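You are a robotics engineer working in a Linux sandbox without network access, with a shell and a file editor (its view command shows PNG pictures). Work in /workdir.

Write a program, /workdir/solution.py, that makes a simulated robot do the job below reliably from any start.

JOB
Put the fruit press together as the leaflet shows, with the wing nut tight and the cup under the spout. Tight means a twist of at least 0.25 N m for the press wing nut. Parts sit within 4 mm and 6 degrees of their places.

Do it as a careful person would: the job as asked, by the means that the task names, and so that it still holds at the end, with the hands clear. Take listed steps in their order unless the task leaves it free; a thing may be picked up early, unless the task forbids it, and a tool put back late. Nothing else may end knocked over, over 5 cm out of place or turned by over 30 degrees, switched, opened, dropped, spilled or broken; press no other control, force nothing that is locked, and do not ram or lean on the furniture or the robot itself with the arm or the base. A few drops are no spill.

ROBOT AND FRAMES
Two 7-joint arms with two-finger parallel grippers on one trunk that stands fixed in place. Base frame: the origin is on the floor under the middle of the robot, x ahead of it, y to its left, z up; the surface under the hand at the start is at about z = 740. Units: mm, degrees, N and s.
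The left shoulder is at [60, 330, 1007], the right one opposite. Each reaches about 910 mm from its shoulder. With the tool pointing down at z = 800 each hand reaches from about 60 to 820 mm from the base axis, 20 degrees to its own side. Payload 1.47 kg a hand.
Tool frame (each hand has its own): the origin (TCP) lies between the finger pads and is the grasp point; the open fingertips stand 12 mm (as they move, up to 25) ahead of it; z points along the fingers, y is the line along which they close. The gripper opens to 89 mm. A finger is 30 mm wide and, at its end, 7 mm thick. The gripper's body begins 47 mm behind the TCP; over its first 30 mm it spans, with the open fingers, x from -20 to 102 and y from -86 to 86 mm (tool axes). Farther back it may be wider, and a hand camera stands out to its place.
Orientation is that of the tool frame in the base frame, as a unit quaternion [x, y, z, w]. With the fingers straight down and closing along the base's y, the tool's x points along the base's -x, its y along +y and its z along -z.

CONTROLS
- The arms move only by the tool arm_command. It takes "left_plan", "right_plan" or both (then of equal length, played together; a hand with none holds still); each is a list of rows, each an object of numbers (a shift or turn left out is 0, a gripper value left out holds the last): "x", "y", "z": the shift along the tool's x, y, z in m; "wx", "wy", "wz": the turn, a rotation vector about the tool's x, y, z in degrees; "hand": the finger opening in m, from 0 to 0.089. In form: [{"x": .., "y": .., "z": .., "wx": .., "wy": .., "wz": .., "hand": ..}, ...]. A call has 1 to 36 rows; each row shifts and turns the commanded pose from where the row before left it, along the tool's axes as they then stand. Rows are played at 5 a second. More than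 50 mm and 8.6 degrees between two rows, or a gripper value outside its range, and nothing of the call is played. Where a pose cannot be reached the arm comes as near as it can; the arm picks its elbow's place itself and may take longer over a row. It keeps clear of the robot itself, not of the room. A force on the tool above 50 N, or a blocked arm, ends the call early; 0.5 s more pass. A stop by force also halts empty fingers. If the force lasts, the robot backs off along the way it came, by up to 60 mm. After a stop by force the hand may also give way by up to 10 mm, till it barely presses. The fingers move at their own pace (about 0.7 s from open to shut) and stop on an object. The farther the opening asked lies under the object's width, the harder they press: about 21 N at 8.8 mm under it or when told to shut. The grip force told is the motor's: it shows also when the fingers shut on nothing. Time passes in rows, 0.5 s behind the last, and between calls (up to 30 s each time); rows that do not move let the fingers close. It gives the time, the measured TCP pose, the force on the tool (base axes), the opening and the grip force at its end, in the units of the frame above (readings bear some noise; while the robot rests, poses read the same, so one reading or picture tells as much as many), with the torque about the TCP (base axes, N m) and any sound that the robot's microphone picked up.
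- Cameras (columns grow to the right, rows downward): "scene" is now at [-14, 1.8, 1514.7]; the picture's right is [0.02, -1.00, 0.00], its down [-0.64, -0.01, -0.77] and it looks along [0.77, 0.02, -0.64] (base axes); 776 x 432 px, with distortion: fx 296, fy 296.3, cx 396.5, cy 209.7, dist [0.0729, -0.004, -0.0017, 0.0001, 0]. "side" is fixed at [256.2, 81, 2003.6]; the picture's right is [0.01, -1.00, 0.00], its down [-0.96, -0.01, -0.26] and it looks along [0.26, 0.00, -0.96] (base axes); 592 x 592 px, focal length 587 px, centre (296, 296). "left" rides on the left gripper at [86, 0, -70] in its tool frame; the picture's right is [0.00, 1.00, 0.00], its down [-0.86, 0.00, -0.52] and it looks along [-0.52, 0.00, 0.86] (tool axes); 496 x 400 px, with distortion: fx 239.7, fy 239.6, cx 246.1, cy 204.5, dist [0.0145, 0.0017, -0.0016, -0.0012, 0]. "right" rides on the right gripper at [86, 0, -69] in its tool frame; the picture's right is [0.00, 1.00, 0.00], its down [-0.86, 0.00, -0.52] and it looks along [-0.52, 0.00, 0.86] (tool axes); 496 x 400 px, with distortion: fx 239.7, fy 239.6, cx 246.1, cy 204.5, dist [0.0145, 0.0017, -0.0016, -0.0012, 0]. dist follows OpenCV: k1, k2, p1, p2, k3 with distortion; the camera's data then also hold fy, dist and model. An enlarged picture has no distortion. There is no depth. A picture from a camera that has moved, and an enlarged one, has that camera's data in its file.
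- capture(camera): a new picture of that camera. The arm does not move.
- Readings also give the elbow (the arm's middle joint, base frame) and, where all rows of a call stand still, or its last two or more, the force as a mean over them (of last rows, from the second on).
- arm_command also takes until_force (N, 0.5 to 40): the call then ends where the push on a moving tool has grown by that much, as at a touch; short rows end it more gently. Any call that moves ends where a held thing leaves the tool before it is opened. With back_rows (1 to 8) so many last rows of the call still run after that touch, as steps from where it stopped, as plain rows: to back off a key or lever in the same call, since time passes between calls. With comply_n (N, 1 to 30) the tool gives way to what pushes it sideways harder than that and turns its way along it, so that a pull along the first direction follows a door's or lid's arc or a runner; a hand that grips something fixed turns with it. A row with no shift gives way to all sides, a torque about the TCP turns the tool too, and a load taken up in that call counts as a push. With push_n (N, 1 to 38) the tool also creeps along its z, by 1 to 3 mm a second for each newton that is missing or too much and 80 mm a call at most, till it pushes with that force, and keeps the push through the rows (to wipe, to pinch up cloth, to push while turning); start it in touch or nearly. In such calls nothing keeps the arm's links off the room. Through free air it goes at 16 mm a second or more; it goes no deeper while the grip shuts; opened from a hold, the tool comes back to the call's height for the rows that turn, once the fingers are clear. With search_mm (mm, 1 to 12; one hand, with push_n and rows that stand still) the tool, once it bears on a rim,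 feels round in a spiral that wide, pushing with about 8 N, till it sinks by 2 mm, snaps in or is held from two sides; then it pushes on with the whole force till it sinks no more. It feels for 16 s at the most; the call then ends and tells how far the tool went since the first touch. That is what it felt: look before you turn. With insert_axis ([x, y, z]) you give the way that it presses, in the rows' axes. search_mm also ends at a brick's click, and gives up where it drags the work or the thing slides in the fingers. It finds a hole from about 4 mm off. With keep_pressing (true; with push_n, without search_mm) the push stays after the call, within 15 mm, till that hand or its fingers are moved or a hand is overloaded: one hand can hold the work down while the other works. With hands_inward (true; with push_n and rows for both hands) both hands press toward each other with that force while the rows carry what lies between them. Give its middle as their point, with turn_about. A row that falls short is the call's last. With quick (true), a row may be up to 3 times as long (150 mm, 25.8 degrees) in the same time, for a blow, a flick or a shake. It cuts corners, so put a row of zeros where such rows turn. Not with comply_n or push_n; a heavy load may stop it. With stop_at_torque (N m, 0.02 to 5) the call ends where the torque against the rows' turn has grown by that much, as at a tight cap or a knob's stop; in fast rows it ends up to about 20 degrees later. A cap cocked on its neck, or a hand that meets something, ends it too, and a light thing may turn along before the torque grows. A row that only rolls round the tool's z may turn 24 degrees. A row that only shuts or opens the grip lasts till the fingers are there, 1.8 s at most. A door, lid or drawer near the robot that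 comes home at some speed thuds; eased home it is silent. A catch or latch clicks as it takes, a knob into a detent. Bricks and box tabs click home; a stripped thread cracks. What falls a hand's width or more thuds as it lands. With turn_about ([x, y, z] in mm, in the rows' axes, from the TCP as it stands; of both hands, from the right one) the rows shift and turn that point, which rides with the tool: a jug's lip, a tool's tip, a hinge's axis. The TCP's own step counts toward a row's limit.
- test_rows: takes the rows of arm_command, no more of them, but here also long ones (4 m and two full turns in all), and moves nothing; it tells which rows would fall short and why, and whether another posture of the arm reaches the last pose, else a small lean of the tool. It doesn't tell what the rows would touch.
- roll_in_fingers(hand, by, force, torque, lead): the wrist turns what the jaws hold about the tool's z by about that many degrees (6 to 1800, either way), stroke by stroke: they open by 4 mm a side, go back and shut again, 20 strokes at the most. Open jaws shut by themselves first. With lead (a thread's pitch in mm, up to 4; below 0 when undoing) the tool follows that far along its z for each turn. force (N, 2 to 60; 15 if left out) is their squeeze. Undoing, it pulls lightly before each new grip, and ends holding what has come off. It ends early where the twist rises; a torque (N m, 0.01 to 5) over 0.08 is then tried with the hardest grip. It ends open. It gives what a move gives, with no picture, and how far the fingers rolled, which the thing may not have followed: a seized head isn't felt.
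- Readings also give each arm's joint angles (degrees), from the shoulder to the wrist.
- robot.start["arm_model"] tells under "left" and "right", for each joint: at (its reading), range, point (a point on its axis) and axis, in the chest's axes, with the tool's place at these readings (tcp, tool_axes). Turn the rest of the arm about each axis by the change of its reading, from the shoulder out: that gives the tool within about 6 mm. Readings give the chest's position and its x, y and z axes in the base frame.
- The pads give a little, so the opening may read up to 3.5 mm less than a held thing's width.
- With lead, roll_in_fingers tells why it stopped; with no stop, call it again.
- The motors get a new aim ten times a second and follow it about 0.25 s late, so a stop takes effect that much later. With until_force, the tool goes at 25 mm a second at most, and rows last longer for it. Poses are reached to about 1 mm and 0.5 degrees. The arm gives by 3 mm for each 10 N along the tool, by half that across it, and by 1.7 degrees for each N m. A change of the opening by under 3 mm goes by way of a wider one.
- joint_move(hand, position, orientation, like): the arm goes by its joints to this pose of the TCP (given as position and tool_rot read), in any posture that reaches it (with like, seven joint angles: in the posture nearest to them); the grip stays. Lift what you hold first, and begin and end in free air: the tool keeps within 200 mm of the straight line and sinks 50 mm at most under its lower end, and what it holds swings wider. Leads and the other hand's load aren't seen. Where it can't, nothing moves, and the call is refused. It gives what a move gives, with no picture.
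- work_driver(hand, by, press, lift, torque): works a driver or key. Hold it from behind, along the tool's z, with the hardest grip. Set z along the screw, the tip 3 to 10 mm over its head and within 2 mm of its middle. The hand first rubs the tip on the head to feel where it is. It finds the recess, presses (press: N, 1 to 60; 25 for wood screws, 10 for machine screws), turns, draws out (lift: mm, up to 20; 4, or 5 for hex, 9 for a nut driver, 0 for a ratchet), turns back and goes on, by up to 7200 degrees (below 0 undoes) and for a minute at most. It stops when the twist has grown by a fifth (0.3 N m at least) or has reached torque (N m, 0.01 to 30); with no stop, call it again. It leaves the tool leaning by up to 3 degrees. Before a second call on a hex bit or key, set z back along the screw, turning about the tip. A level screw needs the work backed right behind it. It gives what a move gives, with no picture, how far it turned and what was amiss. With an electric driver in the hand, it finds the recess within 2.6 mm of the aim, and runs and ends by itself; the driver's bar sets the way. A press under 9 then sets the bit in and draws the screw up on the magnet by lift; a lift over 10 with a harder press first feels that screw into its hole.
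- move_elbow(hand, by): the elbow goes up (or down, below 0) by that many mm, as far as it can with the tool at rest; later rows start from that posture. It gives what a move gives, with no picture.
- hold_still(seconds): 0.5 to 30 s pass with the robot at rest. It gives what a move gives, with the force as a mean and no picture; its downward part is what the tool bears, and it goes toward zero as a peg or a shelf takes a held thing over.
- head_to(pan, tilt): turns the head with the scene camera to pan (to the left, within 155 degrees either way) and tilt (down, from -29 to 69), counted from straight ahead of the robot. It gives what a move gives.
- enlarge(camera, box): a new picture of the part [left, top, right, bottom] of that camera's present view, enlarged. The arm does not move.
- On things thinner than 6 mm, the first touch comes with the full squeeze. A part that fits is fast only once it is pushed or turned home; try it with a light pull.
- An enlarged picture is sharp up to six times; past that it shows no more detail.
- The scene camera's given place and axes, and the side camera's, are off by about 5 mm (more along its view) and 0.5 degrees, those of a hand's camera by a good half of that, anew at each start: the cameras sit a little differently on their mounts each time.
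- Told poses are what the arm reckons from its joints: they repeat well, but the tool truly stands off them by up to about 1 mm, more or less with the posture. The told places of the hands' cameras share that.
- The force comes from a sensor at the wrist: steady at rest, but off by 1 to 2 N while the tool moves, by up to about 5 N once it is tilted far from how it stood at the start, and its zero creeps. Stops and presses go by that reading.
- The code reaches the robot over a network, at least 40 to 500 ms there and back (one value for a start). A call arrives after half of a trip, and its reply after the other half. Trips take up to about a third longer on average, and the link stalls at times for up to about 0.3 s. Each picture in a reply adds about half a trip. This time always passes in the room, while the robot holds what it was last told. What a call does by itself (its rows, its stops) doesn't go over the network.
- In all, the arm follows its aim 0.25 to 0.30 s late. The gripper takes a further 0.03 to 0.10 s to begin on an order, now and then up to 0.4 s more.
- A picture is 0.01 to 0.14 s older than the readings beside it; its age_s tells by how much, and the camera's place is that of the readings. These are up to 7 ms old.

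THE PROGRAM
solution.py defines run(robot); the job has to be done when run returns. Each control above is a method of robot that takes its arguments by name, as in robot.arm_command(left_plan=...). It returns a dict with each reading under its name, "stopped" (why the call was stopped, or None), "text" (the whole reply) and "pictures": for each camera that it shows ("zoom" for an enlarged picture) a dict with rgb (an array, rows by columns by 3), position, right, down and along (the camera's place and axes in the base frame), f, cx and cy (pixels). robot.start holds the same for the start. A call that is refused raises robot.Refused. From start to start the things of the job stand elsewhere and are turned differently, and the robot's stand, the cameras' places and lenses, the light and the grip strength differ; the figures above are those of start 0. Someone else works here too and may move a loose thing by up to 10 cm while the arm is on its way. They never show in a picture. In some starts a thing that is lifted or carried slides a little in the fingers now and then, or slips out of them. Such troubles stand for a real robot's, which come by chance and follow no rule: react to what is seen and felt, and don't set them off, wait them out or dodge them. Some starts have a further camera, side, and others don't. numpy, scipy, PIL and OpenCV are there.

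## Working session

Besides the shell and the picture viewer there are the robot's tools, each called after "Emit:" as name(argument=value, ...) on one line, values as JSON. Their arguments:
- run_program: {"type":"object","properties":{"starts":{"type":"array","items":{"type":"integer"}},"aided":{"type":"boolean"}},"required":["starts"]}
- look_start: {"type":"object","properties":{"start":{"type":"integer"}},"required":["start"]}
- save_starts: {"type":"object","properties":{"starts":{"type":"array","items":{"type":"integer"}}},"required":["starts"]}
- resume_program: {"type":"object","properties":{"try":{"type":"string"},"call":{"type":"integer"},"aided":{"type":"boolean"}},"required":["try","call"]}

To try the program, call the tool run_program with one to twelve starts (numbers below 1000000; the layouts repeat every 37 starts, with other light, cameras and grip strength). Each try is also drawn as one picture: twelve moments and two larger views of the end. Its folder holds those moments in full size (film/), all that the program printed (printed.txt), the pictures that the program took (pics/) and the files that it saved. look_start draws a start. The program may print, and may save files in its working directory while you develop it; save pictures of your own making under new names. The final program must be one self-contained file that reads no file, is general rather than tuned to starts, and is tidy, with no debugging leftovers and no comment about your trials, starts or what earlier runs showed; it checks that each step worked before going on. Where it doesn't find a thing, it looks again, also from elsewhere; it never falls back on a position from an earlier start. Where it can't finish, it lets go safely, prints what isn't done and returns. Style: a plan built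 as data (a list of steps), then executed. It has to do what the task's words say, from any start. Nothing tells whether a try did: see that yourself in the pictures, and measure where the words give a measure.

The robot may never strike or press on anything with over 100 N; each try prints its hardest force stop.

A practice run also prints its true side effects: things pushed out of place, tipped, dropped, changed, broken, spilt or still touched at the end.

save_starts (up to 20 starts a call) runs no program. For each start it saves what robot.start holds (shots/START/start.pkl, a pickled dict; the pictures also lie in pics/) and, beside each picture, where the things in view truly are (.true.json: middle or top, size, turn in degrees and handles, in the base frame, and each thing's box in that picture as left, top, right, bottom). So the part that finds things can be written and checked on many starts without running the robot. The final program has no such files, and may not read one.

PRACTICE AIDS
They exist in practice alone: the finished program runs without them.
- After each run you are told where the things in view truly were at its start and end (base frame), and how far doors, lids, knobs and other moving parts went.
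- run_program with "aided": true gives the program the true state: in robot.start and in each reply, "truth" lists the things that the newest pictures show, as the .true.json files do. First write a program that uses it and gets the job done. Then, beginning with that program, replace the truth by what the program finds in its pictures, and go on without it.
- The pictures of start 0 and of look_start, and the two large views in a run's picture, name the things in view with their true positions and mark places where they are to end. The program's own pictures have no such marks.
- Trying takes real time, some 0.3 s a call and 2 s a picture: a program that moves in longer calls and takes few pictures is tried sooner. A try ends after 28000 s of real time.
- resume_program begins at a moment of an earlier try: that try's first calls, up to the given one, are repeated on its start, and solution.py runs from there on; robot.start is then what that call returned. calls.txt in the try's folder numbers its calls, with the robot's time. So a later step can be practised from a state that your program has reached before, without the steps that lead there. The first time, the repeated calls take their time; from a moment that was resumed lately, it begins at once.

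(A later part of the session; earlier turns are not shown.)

```bash
cd /workdir && cat src/e_bench.py src/b_room.py
```

```text
# ---------------------------------------------------------------------------- finding things

@dataclass(eq=False)
class Part:
    """A loose part. A slat in the rack has a slot: its place in the rack's own frame."""
    kind: str
    placing: np.ndarray = None
    slot: tuple = None


SLOTS = [(x, y, 6.0) for y in (-66, 0, 66) for x in (-90, -30, 30, 90)]
PRESS_SOLIDS = ("board", "tray", "stack", "basket")


def around(place, radius, z):
    return circle(radius, z)[::3, :3] + at(place, 0)


class Bench:
    """Knows where the press and the loose parts are, and looks for them."""
    TABLE_HALF = np.array([330.0, 590.0])

    def __init__(self, robot):
        self.link, self.room = Link(robot), Room(wall=-520.0)
        self.arms = left, right = [Arm(self.link, self.room, side) for side in ("left", "right")]
        left.other, right.other = right, left
        self.room.things.update(
            robot=[Prism(arm.shoulder, 1000, 85) for arm in self.arms], stack=[], basket=[],
            unseen=[Prism((700, 0), SPINDLE_TOP, half=(450, 1200))])
        self.press = self.head_mount = self.rack = None
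        self.wanted = {"plate": 1, "spacer": 3, "hoop": 1, "washer": 1, "nut": 1, "cup": 1}
        self.parts = [Part("slat", slot=slot) for slot in SLOTS]
        self.on_table = []

    def loose(self, kind):
        return [part for part in self.parts if part.kind == kind]

    def put(self, part, placing):
        """Notes where a loose part stands."""
        part.placing = placing
        if part not in self.parts:
            self.parts.append(part)
        self.room.things[part] = [SHAPES[part.kind].solid(placing)]
        self.on_table.append(placing[:2])

    def forget(self, part):
        self.parts.remove(part)
        self.room.things.pop(part, None)

    def in_rack(self, slot):
        return self.rack + np.r_[turn_of(self.rack) @ slot, 0, 0, 0]

    def put_rack(self, placing):
        if self.rack is not None:
            placing[3] = self.rack[3] + wrap(placing[3] - self.rack[3], 180)
        self.rack = placing
        self.room.things["rack"] = [SHAPES["rack"].solid(placing)]
        for slat in self.parts:
            if slat.slot is not None:
                self.put(slat, self.in_rack(slat.slot))

    def on_press(self, points):
        solids = [solid for name in PRESS_SOLIDS for solid in self.room.things[name]]
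        return any(solid.distance(points).min() < 0 for solid in solids)

    def free_places(self, shape):
        """Placings on the table, between the things seen on it, with room for the shape."""
        low, high = np.min(self.on_table, axis=0), np.max(self.on_table, axis=0)
        places = np.array([(x, y, TABLE + 5) for x in np.arange(low[0], high[0], 40)
                           for y in np.arange(low[1], high[1], 40)])
        gaps = self.room.clearance(places[:, None], np.array([shape.radius]), ("table",))
        return [placing_of(place) for place in places[gaps > 20]]

    def use(self, arm):
        arm.other.park()
        if abs(arm.reading("joint angles")[2]) > 80:
            arm.park()
        return arm

    def by_distance(self, place):
        return sorted(self.arms, key=lambda arm: length(arm.shoulder[:2] - place[:2]))

    # ---- the press

    def overview(self, pan):
        for arm in self.arms:
            arm.park()
        self.link.call("head_to", pan=float(pan), tilt=55.0)
        return View(self.link.picture("scene"), self.head_mount)

    def set_press(self, placing):
        self.press = placing
        self.room.wall = min(placing[1] - 780, -520.0)
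        self.room.things["spindle"] = [Prism(placing, SPINDLE_TOP, 7)]
        self.room.things["tray"] = [
            Prism(placing, POCKET_TOP, 100),
            Prism(placing[:3] + 115 * heading(placing[3]), POCKET_TOP - 8, half=(16, 13), yaw=placing[3])]
        self.room.things["board"] = [
            Prism(placing[:3] + 37.5 * heading(placing[3]), BOARD_TOP, half=(143, 105), yaw=placing[3])]

    def find_press(self):
        for pan in (0, 40, -40):
            view = self.overview(pan)
            for tray in spot([view], SHAPES["tray"], (600, 0), (400, 700)):
                close = View(self.link.picture("scene", view.box_round(around(tray, 220, BOARD_TOP))))
                for board in spot([close], SHAPES["board"], tray, 12):
                    return self.set_press(placing_of(tray, yaw=board[3]))
        raise Trouble("the press is not in sight")

    def calibrate(self, arm):
        """Measures the press, and how the hand's camera is mounted, from three sides."""
        points = np.vstack([around(self.press, 100, POCKET_TOP), at(self.press, SPINDLE_TOP)])
        outward = bearing(self.press[:3] - arm.shoulder)
        views = []
        for turn, aside, z in ((-115, 0, 1020), (0, 85, 1070), (115, 0, 1020)):
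            shift = aside * heading(outward + 90 * np.sign(wrap(self.press[3] - outward)))
            self.use(arm).travel(arm.vantage(points, z, outward + turn, shift))
            views.append(arm.look(around(self.press, 115, POCKET_TOP)))
            if len(views) == 1:
                trays = spot(views, SHAPES["tray"], self.press, 40)
                guess = np.r_[trays[0][:3], self.press[3:]] if trays else self.press
        guess = fit(views, tray_outline, guess, (6, 6, 0, 4, 0, 0), (6, 4, 2.5), arm.mount)[0]
        placing, share, mount = fit(views, ring_outline, guess, (4, 4, 0, 2, 0, 0), (4, 2, 1, 0.7), arm.mount)
        if share < 0.5:
            raise Trouble(f"the {arm.side} camera cannot make out the press")
        arm.press, arm.mount = placing, mount

    def measure_press(self):
        near, far = self.by_distance(self.press)
        if near.press is None:
            self.calibrate(near)
            self.set_press(near.press)
        if far.press is None and length(far.shoulder[:2] - self.press[:2]) < 830:
            self.calibrate(far)

    # ---- the loose things

    def survey(self):
        """Finds the leaflet, the rack and the parts on the table anew."""
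        whole = self.overview(bearing(self.press[:3]))
        if self.head_mount is None:
            for tray in spot([whole], SHAPES["tray"], self.press, 40)[:1]:
                self.head_mount = np.r_[(self.press - tray)[:3] @ whole.axes, 0, 0, 0]
                whole.remount(self.head_mount)
        for placing in spot([whole], SHAPES["leaflet"], self.press[:2] + (220, 0), (180, 350))[:1]:
            self.room.things["leaflet"] = [Leaflet(placing, placing[3])]
        views = []
        for side in (1, -1):
            corners = [(x, side * y, 0) for x in (-270, 300) for y in (0, self.TABLE_HALF[1])]
            box = whole.box_round(self.press[:3] + corners)
            views.append(View(self.link.picture("scene", box), self.head_mount))
        for part in [part for part in self.parts if part.kind != "slat"]:
            self.forget(part)
        for placing in spot(views, SHAPES["rack"], self.press, self.TABLE_HALF):
            if self.room.things["board"][0].distance(placing[:3]) > 50:
                self.put_rack(placing)
                break
        if self.rack is None:
            raise Trouble("the rack is not in sight")
        self.gather(views)
        self.room.things.pop("unseen", None)
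        for offset in itertools.product((160, -150), (0, 240, -240, 460, -460)):
            if self.missing():
                self.gather([self.peek(self.press[:2] + offset)])

    def peek(self, place):
        """A wide picture from above of what the head may not see."""
        arm = self.use(self.by_distance(place)[0])
        arm.travel(arm.vantage(around(place, 70, TABLE), 1010, bearing(at(place, 0) - arm.shoulder)), 89)
        return arm.look()

    def missing(self):
        return [kind for kind, count in self.wanted.items() if len(self.loose(kind)) < count]

    def gather(self, views):
        for kind in self.missing():
            for placing in spot(views, SHAPES[kind], self.press, self.TABLE_HALF):
                hidden = self.on_press(np.linspace(at(placing, TABLE + SHAPES[kind].height), views[0].eye, 80))
                free = all(length(placing[:2] - part.placing[:2]) > 35 for part in self.parts)
                if free and not hidden and kind in self.missing():
                    self.put(Part(kind), placing)

    def locate_rack(self, arm):
        points = around(self.rack, 110, TABLE)
        self.use(arm).travel(arm.vantage(points, 1030, bearing(self.rack[:3] - arm.shoulder)))
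        view = arm.look()
        for guess in spot([view], SHAPES["rack"], self.rack, 130):
            placing, share, _ = fit([view], rack_outline, guess, (5, 5, 0, 3, 0, 0), (6, 3, 1.5))
            if share > 0.2 and self.room.things["board"][0].distance(placing[:3]) > 50:
                return self.put_rack(placing)
        raise Trouble("the rack is not where it was")

    def locate(self, arm, part, yaw):
        """Measures a part from close by, and follows it if it has been moved."""
        shape = SHAPES[part.kind]
        others = [other.placing for other in self.parts if other is not part]
        for turn in (0, 0, 90):
            top = part.placing[2] + shape.height
            points = around(part.placing, shape.radius + 18, top - 5)
            self.use(arm).travel(arm.vantage(points, top + 60 + shape.radius, yaw + turn))
            view = arm.look(points)
            for guess in spot([view], shape, part.placing, 16, part.placing[2]):
                placing, share, _ = fit([view], shape.outline, guess, (3, 3, 0, 6 * (part.kind == "nut"), 0, 0))
                if share > 0.4:
                    return self.put(part, placing)
            for guess in spot([arm.look()], shape, part.placing, 130):
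                if all(length(guess[:2] - other[:2]) > 35 for other in others):
                    self.put(part, guess)
                    break
        raise Trouble(f"the {part.kind} is not where it was")

    @staticmethod
    def still_there(arm, part):
        placing, share, _ = fit([arm.look()], SHAPES[part.kind].outline, part.placing, (2, 2, 0, 0, 0, 0), (3, 1.5))
        return share > 0.3 and length(placing - part.placing) < 3

    @staticmethod
    def measure_slat(arm, placing):
        """The placing of the upright slat that is expected under the hand; None if there is none."""
        view = arm.look(np.vstack([around(placing, 28, placing[2] + z) for z in (55, 115)]))
        placing, share, _ = fit([view], slat_outline, placing, (2, 2, 0, 2, 0.5, 1), (5, 2.5, 1))
        return placing if share > 0.4 else None

# ---------------------------------------------------------------------------- shapes and room

def loft(*sections, spacing=18.0):
    """Points on a solid with rectangular sections (z, x from, x to, y from, y to)."""
    points = []
    for first, last in itertools.pairwise(np.array(sections, float)):
        layers = math.ceil(abs(last[0] - first[0]) / spacing) + 1
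        for z, x0, x1, y0, y1 in np.linspace(first, last, layers):
            xs = np.linspace(x0, x1, math.ceil(abs(x1 - x0) / spacing) + 1)
            ys = np.linspace(y0, y1, math.ceil(abs(y1 - y0) / spacing) + 1)
            points += [(x, y, z) for x in xs for y in ys if x in (x0, x1) or y in (y0, y1)]
    return np.array(points)


HAND_BODY = np.vstack([
    loft((-48, -19, 27, -50, 50), (-100, -30, 33, -50, 50), (-192, -37, 37, -46, 46), spacing=26),
    loft((-83, -56, -32, -16, 16), (-122, -56, -32, -16, 16)),
    loft((-68, 88, 98, -14, 14), (-84, 76, 110, -14, 14), (-100, 84, 102, -14, 14)),
    [(x, 0, -48) for x in (-8, 4, 16)] + [(50, 0, -112), (66, 0, -101)],
])


def fingertip(opening):
    """How far the fingertips stand ahead of the TCP."""
    return math.sqrt(55 ** 2 - (opening / 2 - 8.6) ** 2) - 29.7


def hand_points(opening):
    gap, tip = opening / 2, fingertip(opening)
    finger = np.vstack([
        loft((tip, -16, 16, gap, gap + 7), (tip - 10, -16, 16, gap, gap + 14),
             (tip - 46, -16, 16, gap, gap + 18)),
        loft((tip - 46, -7, 7, gap + 18, gap + 20), (-36 - gap * 0.76, -7, 7, 50, 53 + gap * 0.74)),
    ])
    return np.vstack([HAND_BODY, finger, finger * [1, -1, 1]])


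@dataclass
class Prism:
    """An upright obstacle: a rectangle of these half sides, grown by a radius."""
    place: np.ndarray
    top: float
    radius: float = 0.0
    half: tuple = (0.0, 0.0)
    yaw: float = 0.0

    def distance(self, points):
        x, y = points[..., 0] - self.place[0], points[..., 1] - self.place[1]
        cos, sin, _ = heading(self.yaw)
        along = np.maximum(np.abs(x * cos + y * sin) - self.half[0], 0)
        across = np.maximum(np.abs(y * cos - x * sin) - self.half[1], 0)
        beside, above = np.hypot(along, across) - self.radius, points[..., 2] - self.top
        return np.where(above > 0, np.hypot(np.maximum(beside, 0), above), np.maximum(beside, above))


@dataclass
class Leaflet:
    """The leaflet, which leans back from its foot line; yaw is the way that it leans."""
    place: np.ndarray
    yaw: float
    half_width: float = 230.0
    top: float = 1005.0

    def distance(self, points):
        offset = points - at(self.place, TABLE)
        ahead = offset @ (0.5 * UP - 0.866 * heading(self.yaw))
        beside = np.abs(offset @ heading(self.yaw + 90)) - self.half_width
        return np.maximum(np.maximum(ahead, beside), points[..., 2] - self.top)


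@dataclass
class Room:
    """What the arms have to keep clear of, by name."""
    things: dict = field(default_factory=dict)
    wall: float = -math.inf

    def clearance(self, points, radii, ignore=()):
        """The least gap for each set of balls (points: poses by balls by 3)."""
        gap = points[..., 1] - self.wall
        if "table" not in ignore:
            gap = np.minimum(gap, points[..., 2] - TABLE)
        gap = gap - radii
        low = (points[..., 2] - radii).min(0)
        for name, solids in self.things.items():
            for solid in solids if name not in ignore else ():
                near = low < solid.top + 40
                gap[:, near] = np.minimum(gap[:, near], solid.distance(points[:, near]) - radii[near])
        return np.minimum(gap.min(-1), 40.0)
```

```bash
cd /workdir && cat src/f_job.py
```

```text
# ---------------------------------------------------------------------------- handling

NO_TILT = (0.0, 0.0, 0.0)


@dataclass
class Grip:
    """A hold on a part. The offset leads from the part's foot to the TCP: along the tool's
    heading, across it and up. The fingertips' lowest corner stands `low` over the foot."""
    offset: np.ndarray
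    lean: float
    width: float
    low: float

    def pose(self, foot, yaw, tilt=NO_TILT):
        along, across, up = self.offset
        position = foot[:3] + along * heading(yaw) + across * heading(yaw + 90) + up * UP
        return tipped(pose_of(position, yaw, self.lean), tilt, foot[:3])


# For each part: the width where it is gripped, the fingertips' height, the grip's places across.
HOLDS = {"plate": (50, 17, [0]), "spacer": (52, 4, [0]), "washer": (45, 2.5, [0]), "nut": (32.6, 3, [0]),
         "hoop": (27, 1.5, [70, -70]), "cup": (54, 27, [0]), "slat": (10, 99, [0])}
LEANS = (0, -12, -25, -38, 20, 32, 40)


def grips_for(kind):
    width, low, sides = HOLDS[kind]
    tip, grips = fingertip(width), []
    for lean, across in itertools.product(LEANS, sides):
        cos, sin, _ = heading(lean)
        along = tip * sin - np.clip(0.6 * lean, -12, 12) * cos
        if kind == "slat":
            spread = 16 * abs(sin) / cos - min(32 * cos, 16 * cos / max(abs(sin), 0.01))
            along = tip * sin - np.sign(lean) * (16 * cos + spread / 2)
        grips.append(Grip(np.array([along, across, low + tip * cos + 16 * abs(sin)]), lean, width, low))
    return grips


@dataclass
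class Target:
    """Where a part's foot is to go, through which shifts it gets there, with which yaws of the
    tool, what the hand may come near, how the part is tilted, and how far it is turned there."""
    foot: np.ndarray
    shifts: list
    yaws: Sequence = range(0, 360, 10)
    ignore: tuple = ()
    tilt: Sequence = NO_TILT
    turn: float = 0.0

    def rate(self, arm, grip):
        """The merit and the yaw of the most comfortable way there; below 0 there is none."""
        stops = [(shift, 0.0) for shift in [0.0, *self.shifts]]
        stops += [(0.0, share * self.turn) for share in (0.5, 1) if self.turn]
        yaws = arm.unwound([grip.pose(self.foot, yaw) for yaw in self.yaws])[:, 3]
        ways = np.array([[grip.pose(self.foot[:3] + shift, yaw + turn, self.tilt) for shift, turn in stops]
                         for yaw in yaws])
        merit = arm.merit(ways, min(grip.width + 26, 89), self.ignore)
        twist = np.abs(wrap(yaws + self.turn / 2 - bearing(self.foot[:3] - arm.shoulder)))
        best = np.argmax(np.where(merit > 0, merit + 10 - twist / 18, merit))
        return merit[best], yaws[best]


def place_of(part):
    """A part's own place, as a target for the hand."""
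    if part.kind == "slat":
        return Target(part.placing, [26 * UP], part.placing[3] + np.array([0, 180]), (part, "spindle", "basket"))
    yaws = part.placing[3] + np.array([0, 180]) if part.kind == "nut" else range(0, 360, 10)
    return Target(part.placing, [45 * UP], yaws, (part,))


def extent(part):
    """Points on the outside of a part."""
    shape = SHAPES[part.kind]
    rims = [rectangle(*shape.half, z, corner=0, spacing=8) if any(shape.half) else circle(shape.radius, z)[::2]
            for z in np.linspace(0, shape.height, 2 + int(shape.height // 50))]
    return placed(np.vstack(rims), part.placing)[:, :3]


@dataclass
class Hold:
    arm: Arm
    part: Part
    grip: Grip
    worth: float = 0.0

    @property
    def kept(self):
        return -4.5 < self.arm.width - self.grip.width < 2.5


class Hands:
    """Takes parts up, carries them and sets them down."""

    def __init__(self, bench):
        self.bench = bench
        self.hold = None

    def holds(self, parts, target):
        """All holds that serve both the place of one of the parts and the target."""
        for arm, grip in itertools.product(self.bench.arms, grips_for(parts[0].kind)):
            there = target.rate(arm, grip)[0]
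            for part in parts if there > 0 else ():
                merit = min(there, place_of(part).rate(arm, grip)[0])
                if merit > 0:
                    reach = length(part.placing[:2] - arm.shoulder[:2])
                    yield Hold(arm, part, grip, merit - 0.7 * abs(grip.lean) - reach / 25 - 6 * arm.parked)

    def best_hold(self, parts, target):
        return max(self.holds(parts, target), key=lambda hold: hold.worth, default=None)

    def fetch(self, kind, target, stands=()):
        """Takes up a part in a hold that can bring it to the target.

        If there is no such hold, the part is first moved to a place from which there is one.
        """
        parts = self.bench.loose(kind)
        if not parts:
            raise Trouble(f"no {kind} is in sight")
        hold = self.best_hold(parts, target) or self.relay(parts, target, stands)
        self.take(hold)
        return hold.arm

    def stopovers(self, kind, near, stands=()):
        """Parts as they would stand at the places where one can be left, the nearest first."""
        if kind == "slat":
            empty = set(SLOTS) - {slat.slot for slat in self.bench.parts}
            groups = [[Part(kind, self.bench.in_rack(slot), slot) for slot in empty],
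                      [Part(kind, placing) for placing in stands]]
        else:
            groups = [[Part(kind, placing) for placing in self.bench.free_places(SHAPES[kind])]]
        return [part for group in groups for part in sorted(group, key=lambda p: length(p.placing[:2] - near[:2]))]

    def relay(self, parts, target, stands):
        kind = parts[0].kind
        for stopover in self.stopovers(kind, (parts[0].placing[:2] + target.foot[:2]) / 2 - (100, 0), stands)[:40]:
            first = self.best_hold(parts, place_of(stopover))
            second = first and self.best_hold([stopover], target)
            if second:
                self.take(first)
                self.set_down(stopover)
                return second
        raise Trouble(f"no hand can bring the {kind} to the press")

    def put_back(self):
        """Leaves the held part at a safe place near to where it came from."""
        hold = self.hold
        for stopover in self.stopovers(hold.part.kind, hold.part.placing):
            if place_of(stopover).rate(hold.arm, hold.grip)[0] > 0:
                return self.set_down(stopover)
        raise Trouble(f"there is no room to leave the {hold.part.kind}")

    def set_down(self, stopover):
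        target = place_of(stopover)
        seat = self.bring(target)
        self.insert(seat, 3, 9)
        self.bench.put(stopover, np.r_[stopover.placing[:3], seat[3], 0, 0])
        self.release(9 if stopover.kind == "slat" else 20, SHAPES[stopover.kind].height - self.hold.grip.low + 12)

    def take(self, hold):
        arm, part, grip = self.bench.use(hold.arm), hold.part, hold.grip
        opening = min(grip.width + 24, 89)
        if part.kind != "slat":
            self.bench.locate(arm, part, place_of(part).rate(arm, grip)[1])
        merit, yaw = place_of(part).rate(arm, grip)
        if merit <= 0:
            raise Trouble(f"the {part.kind} has moved out of the hand's reach")
        gate = moved(grip.pose(part.placing, yaw), (SHAPES[part.kind].height - grip.low + 9) * UP)
        arm.travel(gate, opening)
        if part.kind == "slat":
            yaw += self.sight_slat(arm, part)
        elif not self.bench.still_there(arm, part):
            raise Trouble(f"the {part.kind} has been moved")
        goal = grip.pose(part.placing, yaw)
        if arm.feel(goal, 4):
            arm.move(gate)
            raise Trouble(f"the fingers met something on their way to the {part.kind}")
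        arm.grip(0)
        if not hold.kept:
            arm.grip(opening)
            arm.move(gate)
            raise Trouble(f"the fingers missed the {part.kind}")
        pose = arm.pose
        offset = pose[:3] - part.placing[:3]
        hold.grip = Grip(np.array([offset @ heading(pose[3]), grip.offset[1], offset[2]]), pose[4],
                         grip.width, grip.low)
        arm.load = (extent(part) - pose[:3]) @ axes_of(pose)
        self.hold = hold
        self.bench.forget(part)
        arm.move(moved(goal, place_of(part).shifts[-1]))
        self.check_hold()

    def sight_slat(self, arm, slat):
        """Corrects a slat's placing by a look from just above; gives the change of its yaw."""
        placing = self.bench.measure_slat(arm, slat.placing)
        if placing is None:
            self.bench.locate_rack(arm)
            raise Trouble("the slat is not where it was")
        change = placing[3] - slat.placing[3]
        slat.placing = np.r_[placing[:3] + turn_of(placing) @ (105 * UP) - 105 * UP, placing[3], 0, 0]
        return change

    def check_hold(self):
        if not self.hold.kept:
            raise Trouble(f"the {self.hold.part.kind} slipped out of the fingers")

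    def bring(self, target):
        """Carries the held part to the target's last shift; gives the pose at the target."""
        arm, grip = self.hold.arm, self.hold.grip
        seat = grip.pose(target.foot, target.rate(arm, grip)[1], target.tilt)
        arm.travel(moved(seat, target.shifts[-1]))
        self.check_hold()
        return seat

    def insert(self, seat, force, slack):
        """Lowers the held part to its seat, and feels round for the way in if it lands on a rim."""
        arm, start = self.hold.arm, self.hold.arm.aim.copy()
        for searched in (False, True):
            arm.feel(np.r_[(arm.aim if searched else seat)[:2], seat[2] - 4, arm.aim[3:]], force)
            self.check_hold()
            if arm.pose[2] < seat[2] + slack:
                return
            if not searched:
                arm.search(force, 7)
        arm.move(np.r_[arm.aim[:2], start[2:]], step=10)
        raise Trouble(f"the {self.hold.part.kind} does not go home")

    def release(self, spare, rise):
        arm, grip = self.hold.arm, self.hold.grip
        arm.grip(grip.width + spare)
        arm.load, self.hold = NO_LOAD, None
        arm.move(moved(arm.aim, rise * UP))

    def empty(self):
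        """Leaves the hands empty; tells whether a part has got lost."""
        if self.hold is None:
            return False
        if self.hold.kept:
            self.put_back()
            return False
        self.release(25, 0)
        return True


class Fork:
    """The open fingers on both sides of the nut's hub, where they can drive its wings round."""
    OPENING, HEIGHT, LIFT = 46.0, 993.0, 42.0
    PLAY = 46.0

    def __init__(self, arm, press):
        self.arm, self.middle = arm, at(press, self.HEIGHT)
        self.last = bearing(self.middle - arm.shoulder) - 90
        self.placed = False
        for slant in (0, 3, 6, 9, 12):
            self.tilt = slant * heading(self.last)
            if arm.ease(self.pose(self.last, self.LIFT)[None])[0] > 6:
                break

    def pose(self, yaw, lift=0.0):
        middle = self.middle + lift * UP
        return tipped(pose_of(middle, yaw), self.tilt, middle)

    def roll(self, start, end, step, lift=0.0):
        return [self.pose(yaw, lift) for yaw in (start, *sweep(start, end, step), end)]

    def straddle(self, wings):
        """Comes down between the wings, as far back as the wrist allows; tells whether it got there."""
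        arm, yaw = self.arm, self.arm.aim[3]
        first = self.last + 60 + (wings - self.PLAY / 2 - self.last - 60) % 180
        if self.placed:
            arm.arrive(arm.play([self.pose(yaw + 8), *self.roll(yaw + 8, first, 23, self.LIFT)]))
        else:
            arm.travel(self.pose(first, self.LIFT), self.OPENING)
        self.placed = not arm.feel(self.pose(first), 6, step=10)
        if not self.placed:
            arm.move(self.pose(first, self.LIFT))
        return self.placed

    def drive(self, torque):
        """Makes one stroke; tells whether the nut has come to resist with this torque."""
        arm, idle = self.arm, self.arm.twist
        seated = arm.play(self.roll(arm.aim[3], self.last, 16), stop_at_torque=0.3)
        while seated and arm.twist - idle < torque and arm.aim[3] > self.last - 55:
            arm.play(self.roll(arm.aim[3], arm.aim[3] - 5, 2.5))
        return arm.twist - idle >= torque

    def leave(self):
        yaw = self.arm.aim[3] + 40
        self.arm.move(self.pose(yaw), self.pose(yaw, self.LIFT))
```

```bash
cd /workdir && cat src/g_steps.py dev/e.py dev/log.py dev/mk.sh dev/lg.sh dev/st.py dev/sub.py dev/lib.py
```

```text
# ---------------------------------------------------------------------------- the steps

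class Job:
    """The steps of the job. Each may be called again after trouble, and then does what is left."""
    FIRST_TURN = 130.0
    TIGHT = 0.8

    def __init__(self, robot):
        self.bench = Bench(robot)
        self.room, self.hands = self.bench.room, Hands(self.bench)
        self.stack_top = TRAY_FLOOR
        self.empty_pockets = list(range(12))
        self.wings = None
        self.nut_turned = 0.0

    def press_for(self, arm):
        """The press as this arm has measured it."""
        return self.bench.press if arm.press is None else arm.press

    def recover(self, attempt):
        lost = self.hands.empty()
        if self.bench.rack is not None and (lost or attempt > 1):
            self.bench.survey()

    def look_around(self):
        if self.bench.press is None:
            self.bench.find_press()
        self.bench.measure_press()
        self.bench.survey()
        if self.bench.missing():
            raise Trouble(f"not in sight: {', '.join(self.bench.missing())}")

    def thread(self, kind, left):
        """Puts a plate, spacer or washer over the spindle, so that so many of its kind are left."""
        def target(press):
            return Target(at(press, self.stack_top), [(SPINDLE_TOP + 14 - self.stack_top) * UP],
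                          ignore=("tray", "stack"))

        if self.bench.wanted[kind] > left:
            arm = self.hands.fetch(kind, target(self.bench.press))
            self.hands.insert(self.hands.bring(target(self.press_for(arm))), 8, 7)
            self.stack_top += SHAPES[kind].height
            self.bench.wanted[kind] -= 1
            self.room.things["stack"] = [Prism(self.bench.press, self.stack_top, 26)]
            self.hands.release(20, SPINDLE_TOP + 30 - self.stack_top)

    # ---- the slats

    @staticmethod
    def pocket(press, index):
        """The placing of a slat in this pocket, counted anticlockwise from the spout."""
        out = press[3] + 30 * index
        return placing_of(press[:3] + POCKET_RADIUS * heading(out), TRAY_FLOOR, out + 90)

    def pocket_target(self, press, index, slant, gate=(0, 0, 0)):
        """The way into a pocket, from a gate: outward, along and up from just over its mouth."""
        placing, above = self.pocket(press, index), (POCKET_TOP + 14 - TRAY_FLOOR) * UP
        along = heading(placing[3])
        shift = gate[0] * heading(placing[3] - 90) + gate[1] * along + gate[2] * UP
        return Target(placing[:3], [above, above + shift], placing[3] + np.array([0, 180]),
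                      ("spindle", "stack", "basket"), -slant * along)

    def slant_for(self, index):
        """How far a slat has to lean inward for a hand to reach this pocket."""
        for slant in (0.0, 2.0, 4.0):
            target = self.pocket_target(self.bench.press, index, slant)
            holds = itertools.product(self.bench.arms, grips_for("slat"))
            if any(target.rate(arm, grip)[0] > 2 for arm, grip in holds):
                return slant
        return 6.0

    def next_pocket(self):
        """Of the present half of the ring, the first pocket that the fewest slats can reach."""
        def choice(index):
            target = self.pocket_target(self.bench.press, index, self.slant_for(index))
            return len({hold.part for hold in self.hands.holds(self.bench.loose("slat"), target)})

        return min((index for index in self.empty_pockets if index // 6 == self.empty_pockets[0] // 6), key=choice)

    def stand_slat(self, left):
        """Stands a slat in a pocket, so that so many pockets are left empty."""
        if len(self.empty_pockets) == left:
            return
        if not self.bench.loose("slat"):
            raise Trouble("no slat is in sight")
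        if len(self.empty_pockets) == 12:
            self.bench.locate_rack(self.bench.by_distance(self.bench.rack)[0])
        index = self.next_pocket()
        slant = self.slant_for(index)
        stands = [self.pocket(self.bench.press, other) for other in self.empty_pockets if other != index]
        arm = self.hands.fetch("slat", self.pocket_target(self.bench.press, index, slant), stands)
        press, grip = self.press_for(arm), self.hands.hold.grip
        for gate in ((0, 0, 100), (10, 34, 0), (10, -34, 0), (38, 0, 0), (0, 0, 0)):
            target = self.pocket_target(press, index, slant, gate)
            merit, yaw = target.rate(arm, grip)
            if merit > 0 and arm.clearance(grip.pose(target.foot + target.shifts[-1], yaw, target.tilt)[None])[0] > 9:
                break
        seat = self.hands.bring(target)
        arm.move(moved(seat, target.shifts[0]), step=20)
        self.hands.insert(seat, 6, 10)
        self.hands.release(9, 28)
        placing = self.bench.measure_slat(arm, self.pocket(press, index))
        if placing is None or np.abs(placing[4:]).max() > 5:
            raise Trouble("the slat does not stand in its pocket")
        self.empty_pockets.remove(index)
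        self.room.things["basket"].append(SHAPES["slat"].solid(self.pocket(self.bench.press, index)))

    def fit_hoop(self):
        def target(press):
            return Target(at(press, HOOP_FOOT), [(SPINDLE_TOP + 16 - HOOP_FOOT) * UP],
                          ignore=("spindle", "stack", "basket"))

        if self.bench.wanted["hoop"]:
            arm = self.hands.fetch("hoop", target(self.bench.press))
            self.hands.insert(self.hands.bring(target(self.press_for(arm))), 10, 4)
            self.bench.wanted["hoop"] = 0
            self.room.things["basket"] = [SHAPES["hoop"].solid(placing_of(self.bench.press, HOOP_FOOT))]
            self.hands.release(9, 60)

    # ---- the wing nut

    def start_nut(self):
        """Sets the nut on the spindle and turns it till it holds against a pull."""
        def target(press):
            return Target(at(press, NUT_START), [18 * UP], ignore=("spindle", "stack"), turn=-self.FIRST_TURN)

        if not self.bench.wanted["nut"]:
            return
        arm = self.hands.fetch("nut", target(self.bench.press))
        press, grip = self.press_for(arm), self.hands.hold.grip
        seat = self.hands.bring(target(press))
        for searched in (False, True):
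            arm.feel(moved(seat, -4 * UP), 4, step=2.5)
            if searched:
                arm.search(6, 6)
            self.hands.check_hold()
            foot = at(press[:2] + (arm.aim - seat)[:2], arm.pose[2] - grip.offset[2] - 1.5)
            poses = [grip.pose(foot - turn * PITCH / 360 * UP, seat[3] - turn)
                     for turn in np.linspace(0, self.FIRST_TURN, 18)]
            jammed = arm.play(poses, stop_at_torque=0.3)
            if not jammed and arm.feel(moved(arm.aim, 7 * UP), 5, step=2):
                self.wings, self.nut_turned = arm.aim[3], self.FIRST_TURN
                self.bench.wanted["nut"] = 0
                self.room.things["nut"] = [SHAPES["nut"].solid(placing_of(press, NUT_START))]
                return self.hands.release(14, Fork.LIFT)
            arm.play([moved(pose, 3 * UP) for pose in poses[::-1] if pose[3] >= arm.aim[3]] + [moved(seat, 8 * UP)])
        arm.move(moved(seat, 18 * UP))
        raise Trouble("the nut does not take on the thread")

    def tighten_nut(self):
        """Drives the nut down, half a turn a stroke, and turns it tight."""
        arm = self.bench.use(self.bench.by_distance(self.bench.press)[0])
        fork, tight = Fork(arm, self.press_for(arm)), False
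        for _ in range(20):
            if not fork.straddle(self.wings):
                self.wings += 90
                continue
            wings = arm.aim[3] + fork.PLAY / 2
            tight = fork.drive(self.TIGHT)
            self.wings = arm.aim[3] + fork.PLAY
            self.nut_turned += wings - self.wings
            if tight:
                break
        fork.leave()
        if not tight:
            raise Trouble("the nut does not get tight")
        if self.nut_turned < (NUT_START - NUT_SEAT - 3) / PITCH * 360:
            raise Trouble("the nut jams before it is down")

    # ---- the cup

    def set_cup(self):
        """Sets the cup on the board before the spout and slides it under."""
        def target(press):
            out = heading(press[3])
            return Target(at(press[:3] + CUP_DISTANCE * out, BOARD_TOP), [24 * out, 24 * out + 30 * UP],
                          ignore=("board",))

        if not self.bench.wanted["cup"]:
            return
        arm = self.hands.fetch("cup", target(self.bench.press))
        place = target(self.press_for(arm))
        seat = self.hands.bring(place)
        arm.feel(moved(seat, place.shifts[0] - 5 * UP), 2, step=2.5)
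        seat[2] = arm.pose[2] + 1.2
        arm.move(moved(seat, place.shifts[0]))
        if arm.feel(seat, 4):
            arm.move(moved(seat, place.shifts[0]), moved(seat, place.shifts[1]))
            raise Trouble("the cup does not go under the spout")
        arm.feel(moved(seat, -4 * UP), 2, step=1.5)
        self.bench.wanted["cup"] = 0
        self.room.things["cup"] = [SHAPES["cup"].solid(placing_of(place.foot, BOARD_TOP))]
        self.hands.release(26, 40)

    def clear_hands(self):
        self.hands.empty()
        for arm in self.bench.arms:
            arm.park()


# ---------------------------------------------------------------------------- the plan

@dataclass
class Step:
    name: str
    action: Callable
    arguments: tuple = ()


PLAN = [
    Step("find the press and its parts", Job.look_around),
    Step("put the pressing plate on the spindle", Job.thread, ("plate", 0)),
    *(Step(f"put spacer {number} on the spindle", Job.thread, ("spacer", 3 - number)) for number in (1, 2, 3)),
    *(Step(f"stand slat {number} in its pocket", Job.stand_slat, (12 - number,)) for number in range(1, 13)),
    Step("fit the hoop over the slats", Job.fit_hoop),
    Step("put the washer on the spindle", Job.thread, ("washer", 0)),
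    Step("start the wing nut", Job.start_nut),
    Step("tighten the wing nut", Job.tighten_nut),
    Step("slide the cup under the spout", Job.set_cup),
]
LAST_STEP = Step("take the hands away", Job.clear_hands)
ATTEMPTS = 5


def carry_out(job, step):
    for attempt in range(ATTEMPTS):
        try:
            if attempt:
                job.recover(attempt)
            step.action(job, *step.arguments)
            return True
        except Trouble as trouble:
            print(f"{step.name}: {trouble}")
    return False


def run(robot):
    job = Job(robot)
    left = list(itertools.dropwhile(lambda step: carry_out(job, step), PLAN))
    if not carry_out(job, LAST_STEP):
        left.append(LAST_STEP)
    print("Not done: " + "; ".join(step.name for step in left) if left else "The press is put together.")
_bring = Hands.bring
def bring(self, target):
    seat = _bring(self, target); arm = self.hold.arm
    pts = arm.pose[:3] + np.vstack([arm.load, arm.load + [10, 10, 0], arm.load - [10, 10, 0]]) @ axes_of(arm.pose).T
    if INHAND:
        arm.look(pts); _pk.dump((arm.load, self.hold.grip.offset, self.hold.part.kind, arm.mount, arm.pose), open("h%03d.pkl" % Link.n, "wb"))
    return seat
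Hands.bring = bring
INHAND = True
_print = print
def print(*a): _print(*a); log("PRINT", *a)
def run(robot):
    job = Job(robot) if STATE is None else load_state(robot)
    for k, step in enumerate(PLAN + [LAST_STEP]):
        if k < getattr(job, "done", 0): continue
        log("==", step.name); t = _tm.time()
        try: ok = carry_out(job, step)
        except Exception as e: print("CRASH", step.name, repr(e)); log(_tb.format_exc()); return
        if not ok: print("GAVE UP", step.name); return
        job.done = k + 1; log("real %.0f" % (_tm.time() - t)); save_state(job)
    job.bench.link.picture("scene", View(job.bench.link.picture("scene"), job.bench.head_mount).box_round(np.vstack([around(job.bench.press, 180, z) for z in (740, 990)])))

# ======== dev only
import pickle as _pk, time as _tm
_logf = open('log.txt', 'w', buffering=1)
def log(*a): _logf.write(" ".join(map(str, a)) + "\n")
_call = Link.call
def _logged(self, control, **a):
    r = _call(self, control, **a)
    Link.n = getattr(Link, "n", 0) + 1
    for k, p in r.get("pictures", {}).items():
        q = dict(p); q["cam"] = a.get("camera"); q["truth"] = r.get("truth"); q["readings"] = {k: v for k, v in self.readings.items() if k not in ("pictures", "text", "truth", "arm_model")}
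        _pk.dump(q, open("p%03d.pkl" % Link.n, "wb"))
    if control == "arm_command":
        h = "left" if "left_plan" in a else "right"
        e = Rotation.from_quat(r[h + "_tool_rot"]).as_euler("ZYX", degrees=True); e[2] = wrap(e[2] - 180)
        extra = [l for l in r["text"].split("\n") if not l.startswith(("left", "right", "time_s", "chest", "head", "stopped in"))]
        log("  #%d t%.0f %s n%d %s p%s e%s F%s M%s w%s %s %s" % (Link.n, r["time_s"], h[0], len(a[h + "_plan"]), {k[:7]: v for k, v in a.items() if "plan" not in k and k != "insert_axis"} or "", r[h + "_position"], e.round(1), r[h + "_force"], r[h + "_moment"], r[h + "_grip_width"], (r["stopped"] or "").replace("the force on the tool changed by as much as was asked; the commanded pose now", "TOUCH@").split("@")[0].replace("stopped in ", "").replace(" (right hand)", "").replace(" (left hand)", "")[:200], extra or ""))
    else:
        log("  #%d %s %s" % (Link.n, control, {k: np.round(v).tolist() if k in ("position", "pan") else v for k, v in a.items() if k not in ("orientation", "like")}), *([r["stopped"]] if r.get("stopped") else []))
    return r
Link.call = _logged
np.set_printoptions(suppress=True, linewidth=200, precision=2)
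import sys as _sys, types as _ty, io as _io, base64 as _b64, zlib as _zl, traceback as _tb
def _register():
    m = _ty.ModuleType("sol"); m.__dict__.update(globals()); _sys.modules["sol"] = m
    for v in list(globals().values()):
        if isinstance(v, type) and v.__module__ in (__name__, "builtins", "sol") and v.__name__ in globals() and getattr(v, "__qualname__", "") not in dir(__builtins__) and not v.__module__.startswith(("scipy", "coll")):
            try: v.__module__ = "sol"
            except TypeError: pass
def save_state(job):
    _register(); link = job.bench.link; robot, readings = link.robot, link.readings; link.robot = link.readings = None
    ims = [a.lens.image for a in job.bench.arms]
    for a in job.bench.arms: a.lens.image = None
    try: _pk.dump(job, open("state_%d.pkl" % Link.n, "wb"))
    finally: link.robot, link.readings = robot, readings
    log("STATE", Link.n)
def load_state(robot):
    _register(); job = _pk.loads(_zl.decompress(_b64.b64decode(STATE))); Link.n = STATE_N
    job.bench.link.robot, job.bench.link.readings = robot, robot.start
    for a in job.bench.arms: log("resumed off", (a.pose - a.aim).round(1)); a.aim = a.pose
    return job
def truth(job, *names):
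    for t in job.bench.link.readings.get("truth", []):
        if any(n in t.get("name", "") for n in names): log("   truth", t)
_fit = fit
def fit(views, outline, guess, *a, **k):
    r = _fit(views, outline, guess, *a, **k); log("   fit", outline.__name__, r[0][:6].round(1), "moved", (r[0] - guess)[:4].round(1), "share %.2f" % r[1]); return r
#!/bin/bash
# dev/mk.sh runfile [statefile]
cd /workdir
cat src/[a-z]_*.py dev/log.py > solution.py
if [ -n "$2" ]; then python3 - "$2" >> solution.py <<'P'
import sys,base64,zlib,re
print('STATE = %r\nSTATE_N = %s'%(base64.b64encode(zlib.compress(open(sys.argv[1],'rb').read())),re.search(r'state_(\d+)',sys.argv[1]).group(1)))
P
else echo "STATE = None" >> solution.py; fi
cat $1 >> solution.py
python3 -m py_compile solution.py
#!/bin/bash
# dev/lg.sh run from-pattern nlines
grep -A${3:-40} -m1 -- "$2" /workdir/runs/$1/log.txt | sed -e 's/ M\[[^]]*\]//' -e "s/{'camera': '\([a-z]*\)'.*/\1/" -e 's/  */ /g' -e 's/_outline//' -e "s/{'until_f': \([0-9]*\)}/u\1/" | cut -c1-${4:-170}
# exec: load_job(statefile) gives a Job offline
exec(open('/workdir/dev/lib.py').read())
class _U(pickle.Unpickler):
    def find_class(s,m,n): return globals()[n] if m=='sol' else super().find_class(m,n)
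def load_job(f): return _U(open(f,'rb')).load()
def sub(f,a,b,n=1):
    f='/workdir/'+f; s=open(f).read(); assert s.count(a)==n,(f,a,s.count(a)); open(f,'w').write(s.replace(a,b))
def cut(f,a,b,new):
    "replace from the start of a up to the start of b"
    f='/workdir/'+f; s=open(f).read(); assert s.count(a)==1,(f,a,s.count(a)); i=s.index(a); j=s.index(b,i) if b else len(s); open(f,'w').write(s[:i]+new+s[j:])
import glob as _g, pickle, sys, json
for _f in sorted(_g.glob('/workdir/src/[a-z]_*.py')): exec(compile(open(_f).read(), _f, 'exec'))
sys.path.insert(0,'/workdir/dev')
from vt import sheet
np.set_printoptions(suppress=True, linewidth=200, precision=2)
def LV(f, mount=None):
    p=pickle.load(open(f,'rb')); v=View(p,mount); v.rgb=p['rgb']; v.p=p; return v
def draw(v, edges, k=1, col=(0,255,0)):
    im=(255*(v.rgb[:,:,::-1]/255.)**0.7).astype('u1'); im=cv2.resize(im,None,fx=k,fy=k,interpolation=cv2.INTER_CUBIC)
    for u in v.project(edges[:,:3]):
        if np.abs(u).max()<3000: cv2.circle(im,(int(round(((u[0]+.5)*k-.5)*16)),int(round(((u[1]+.5)*k-.5)*16))),14,col,-1,cv2.LINE_AA,4)
    return im
```

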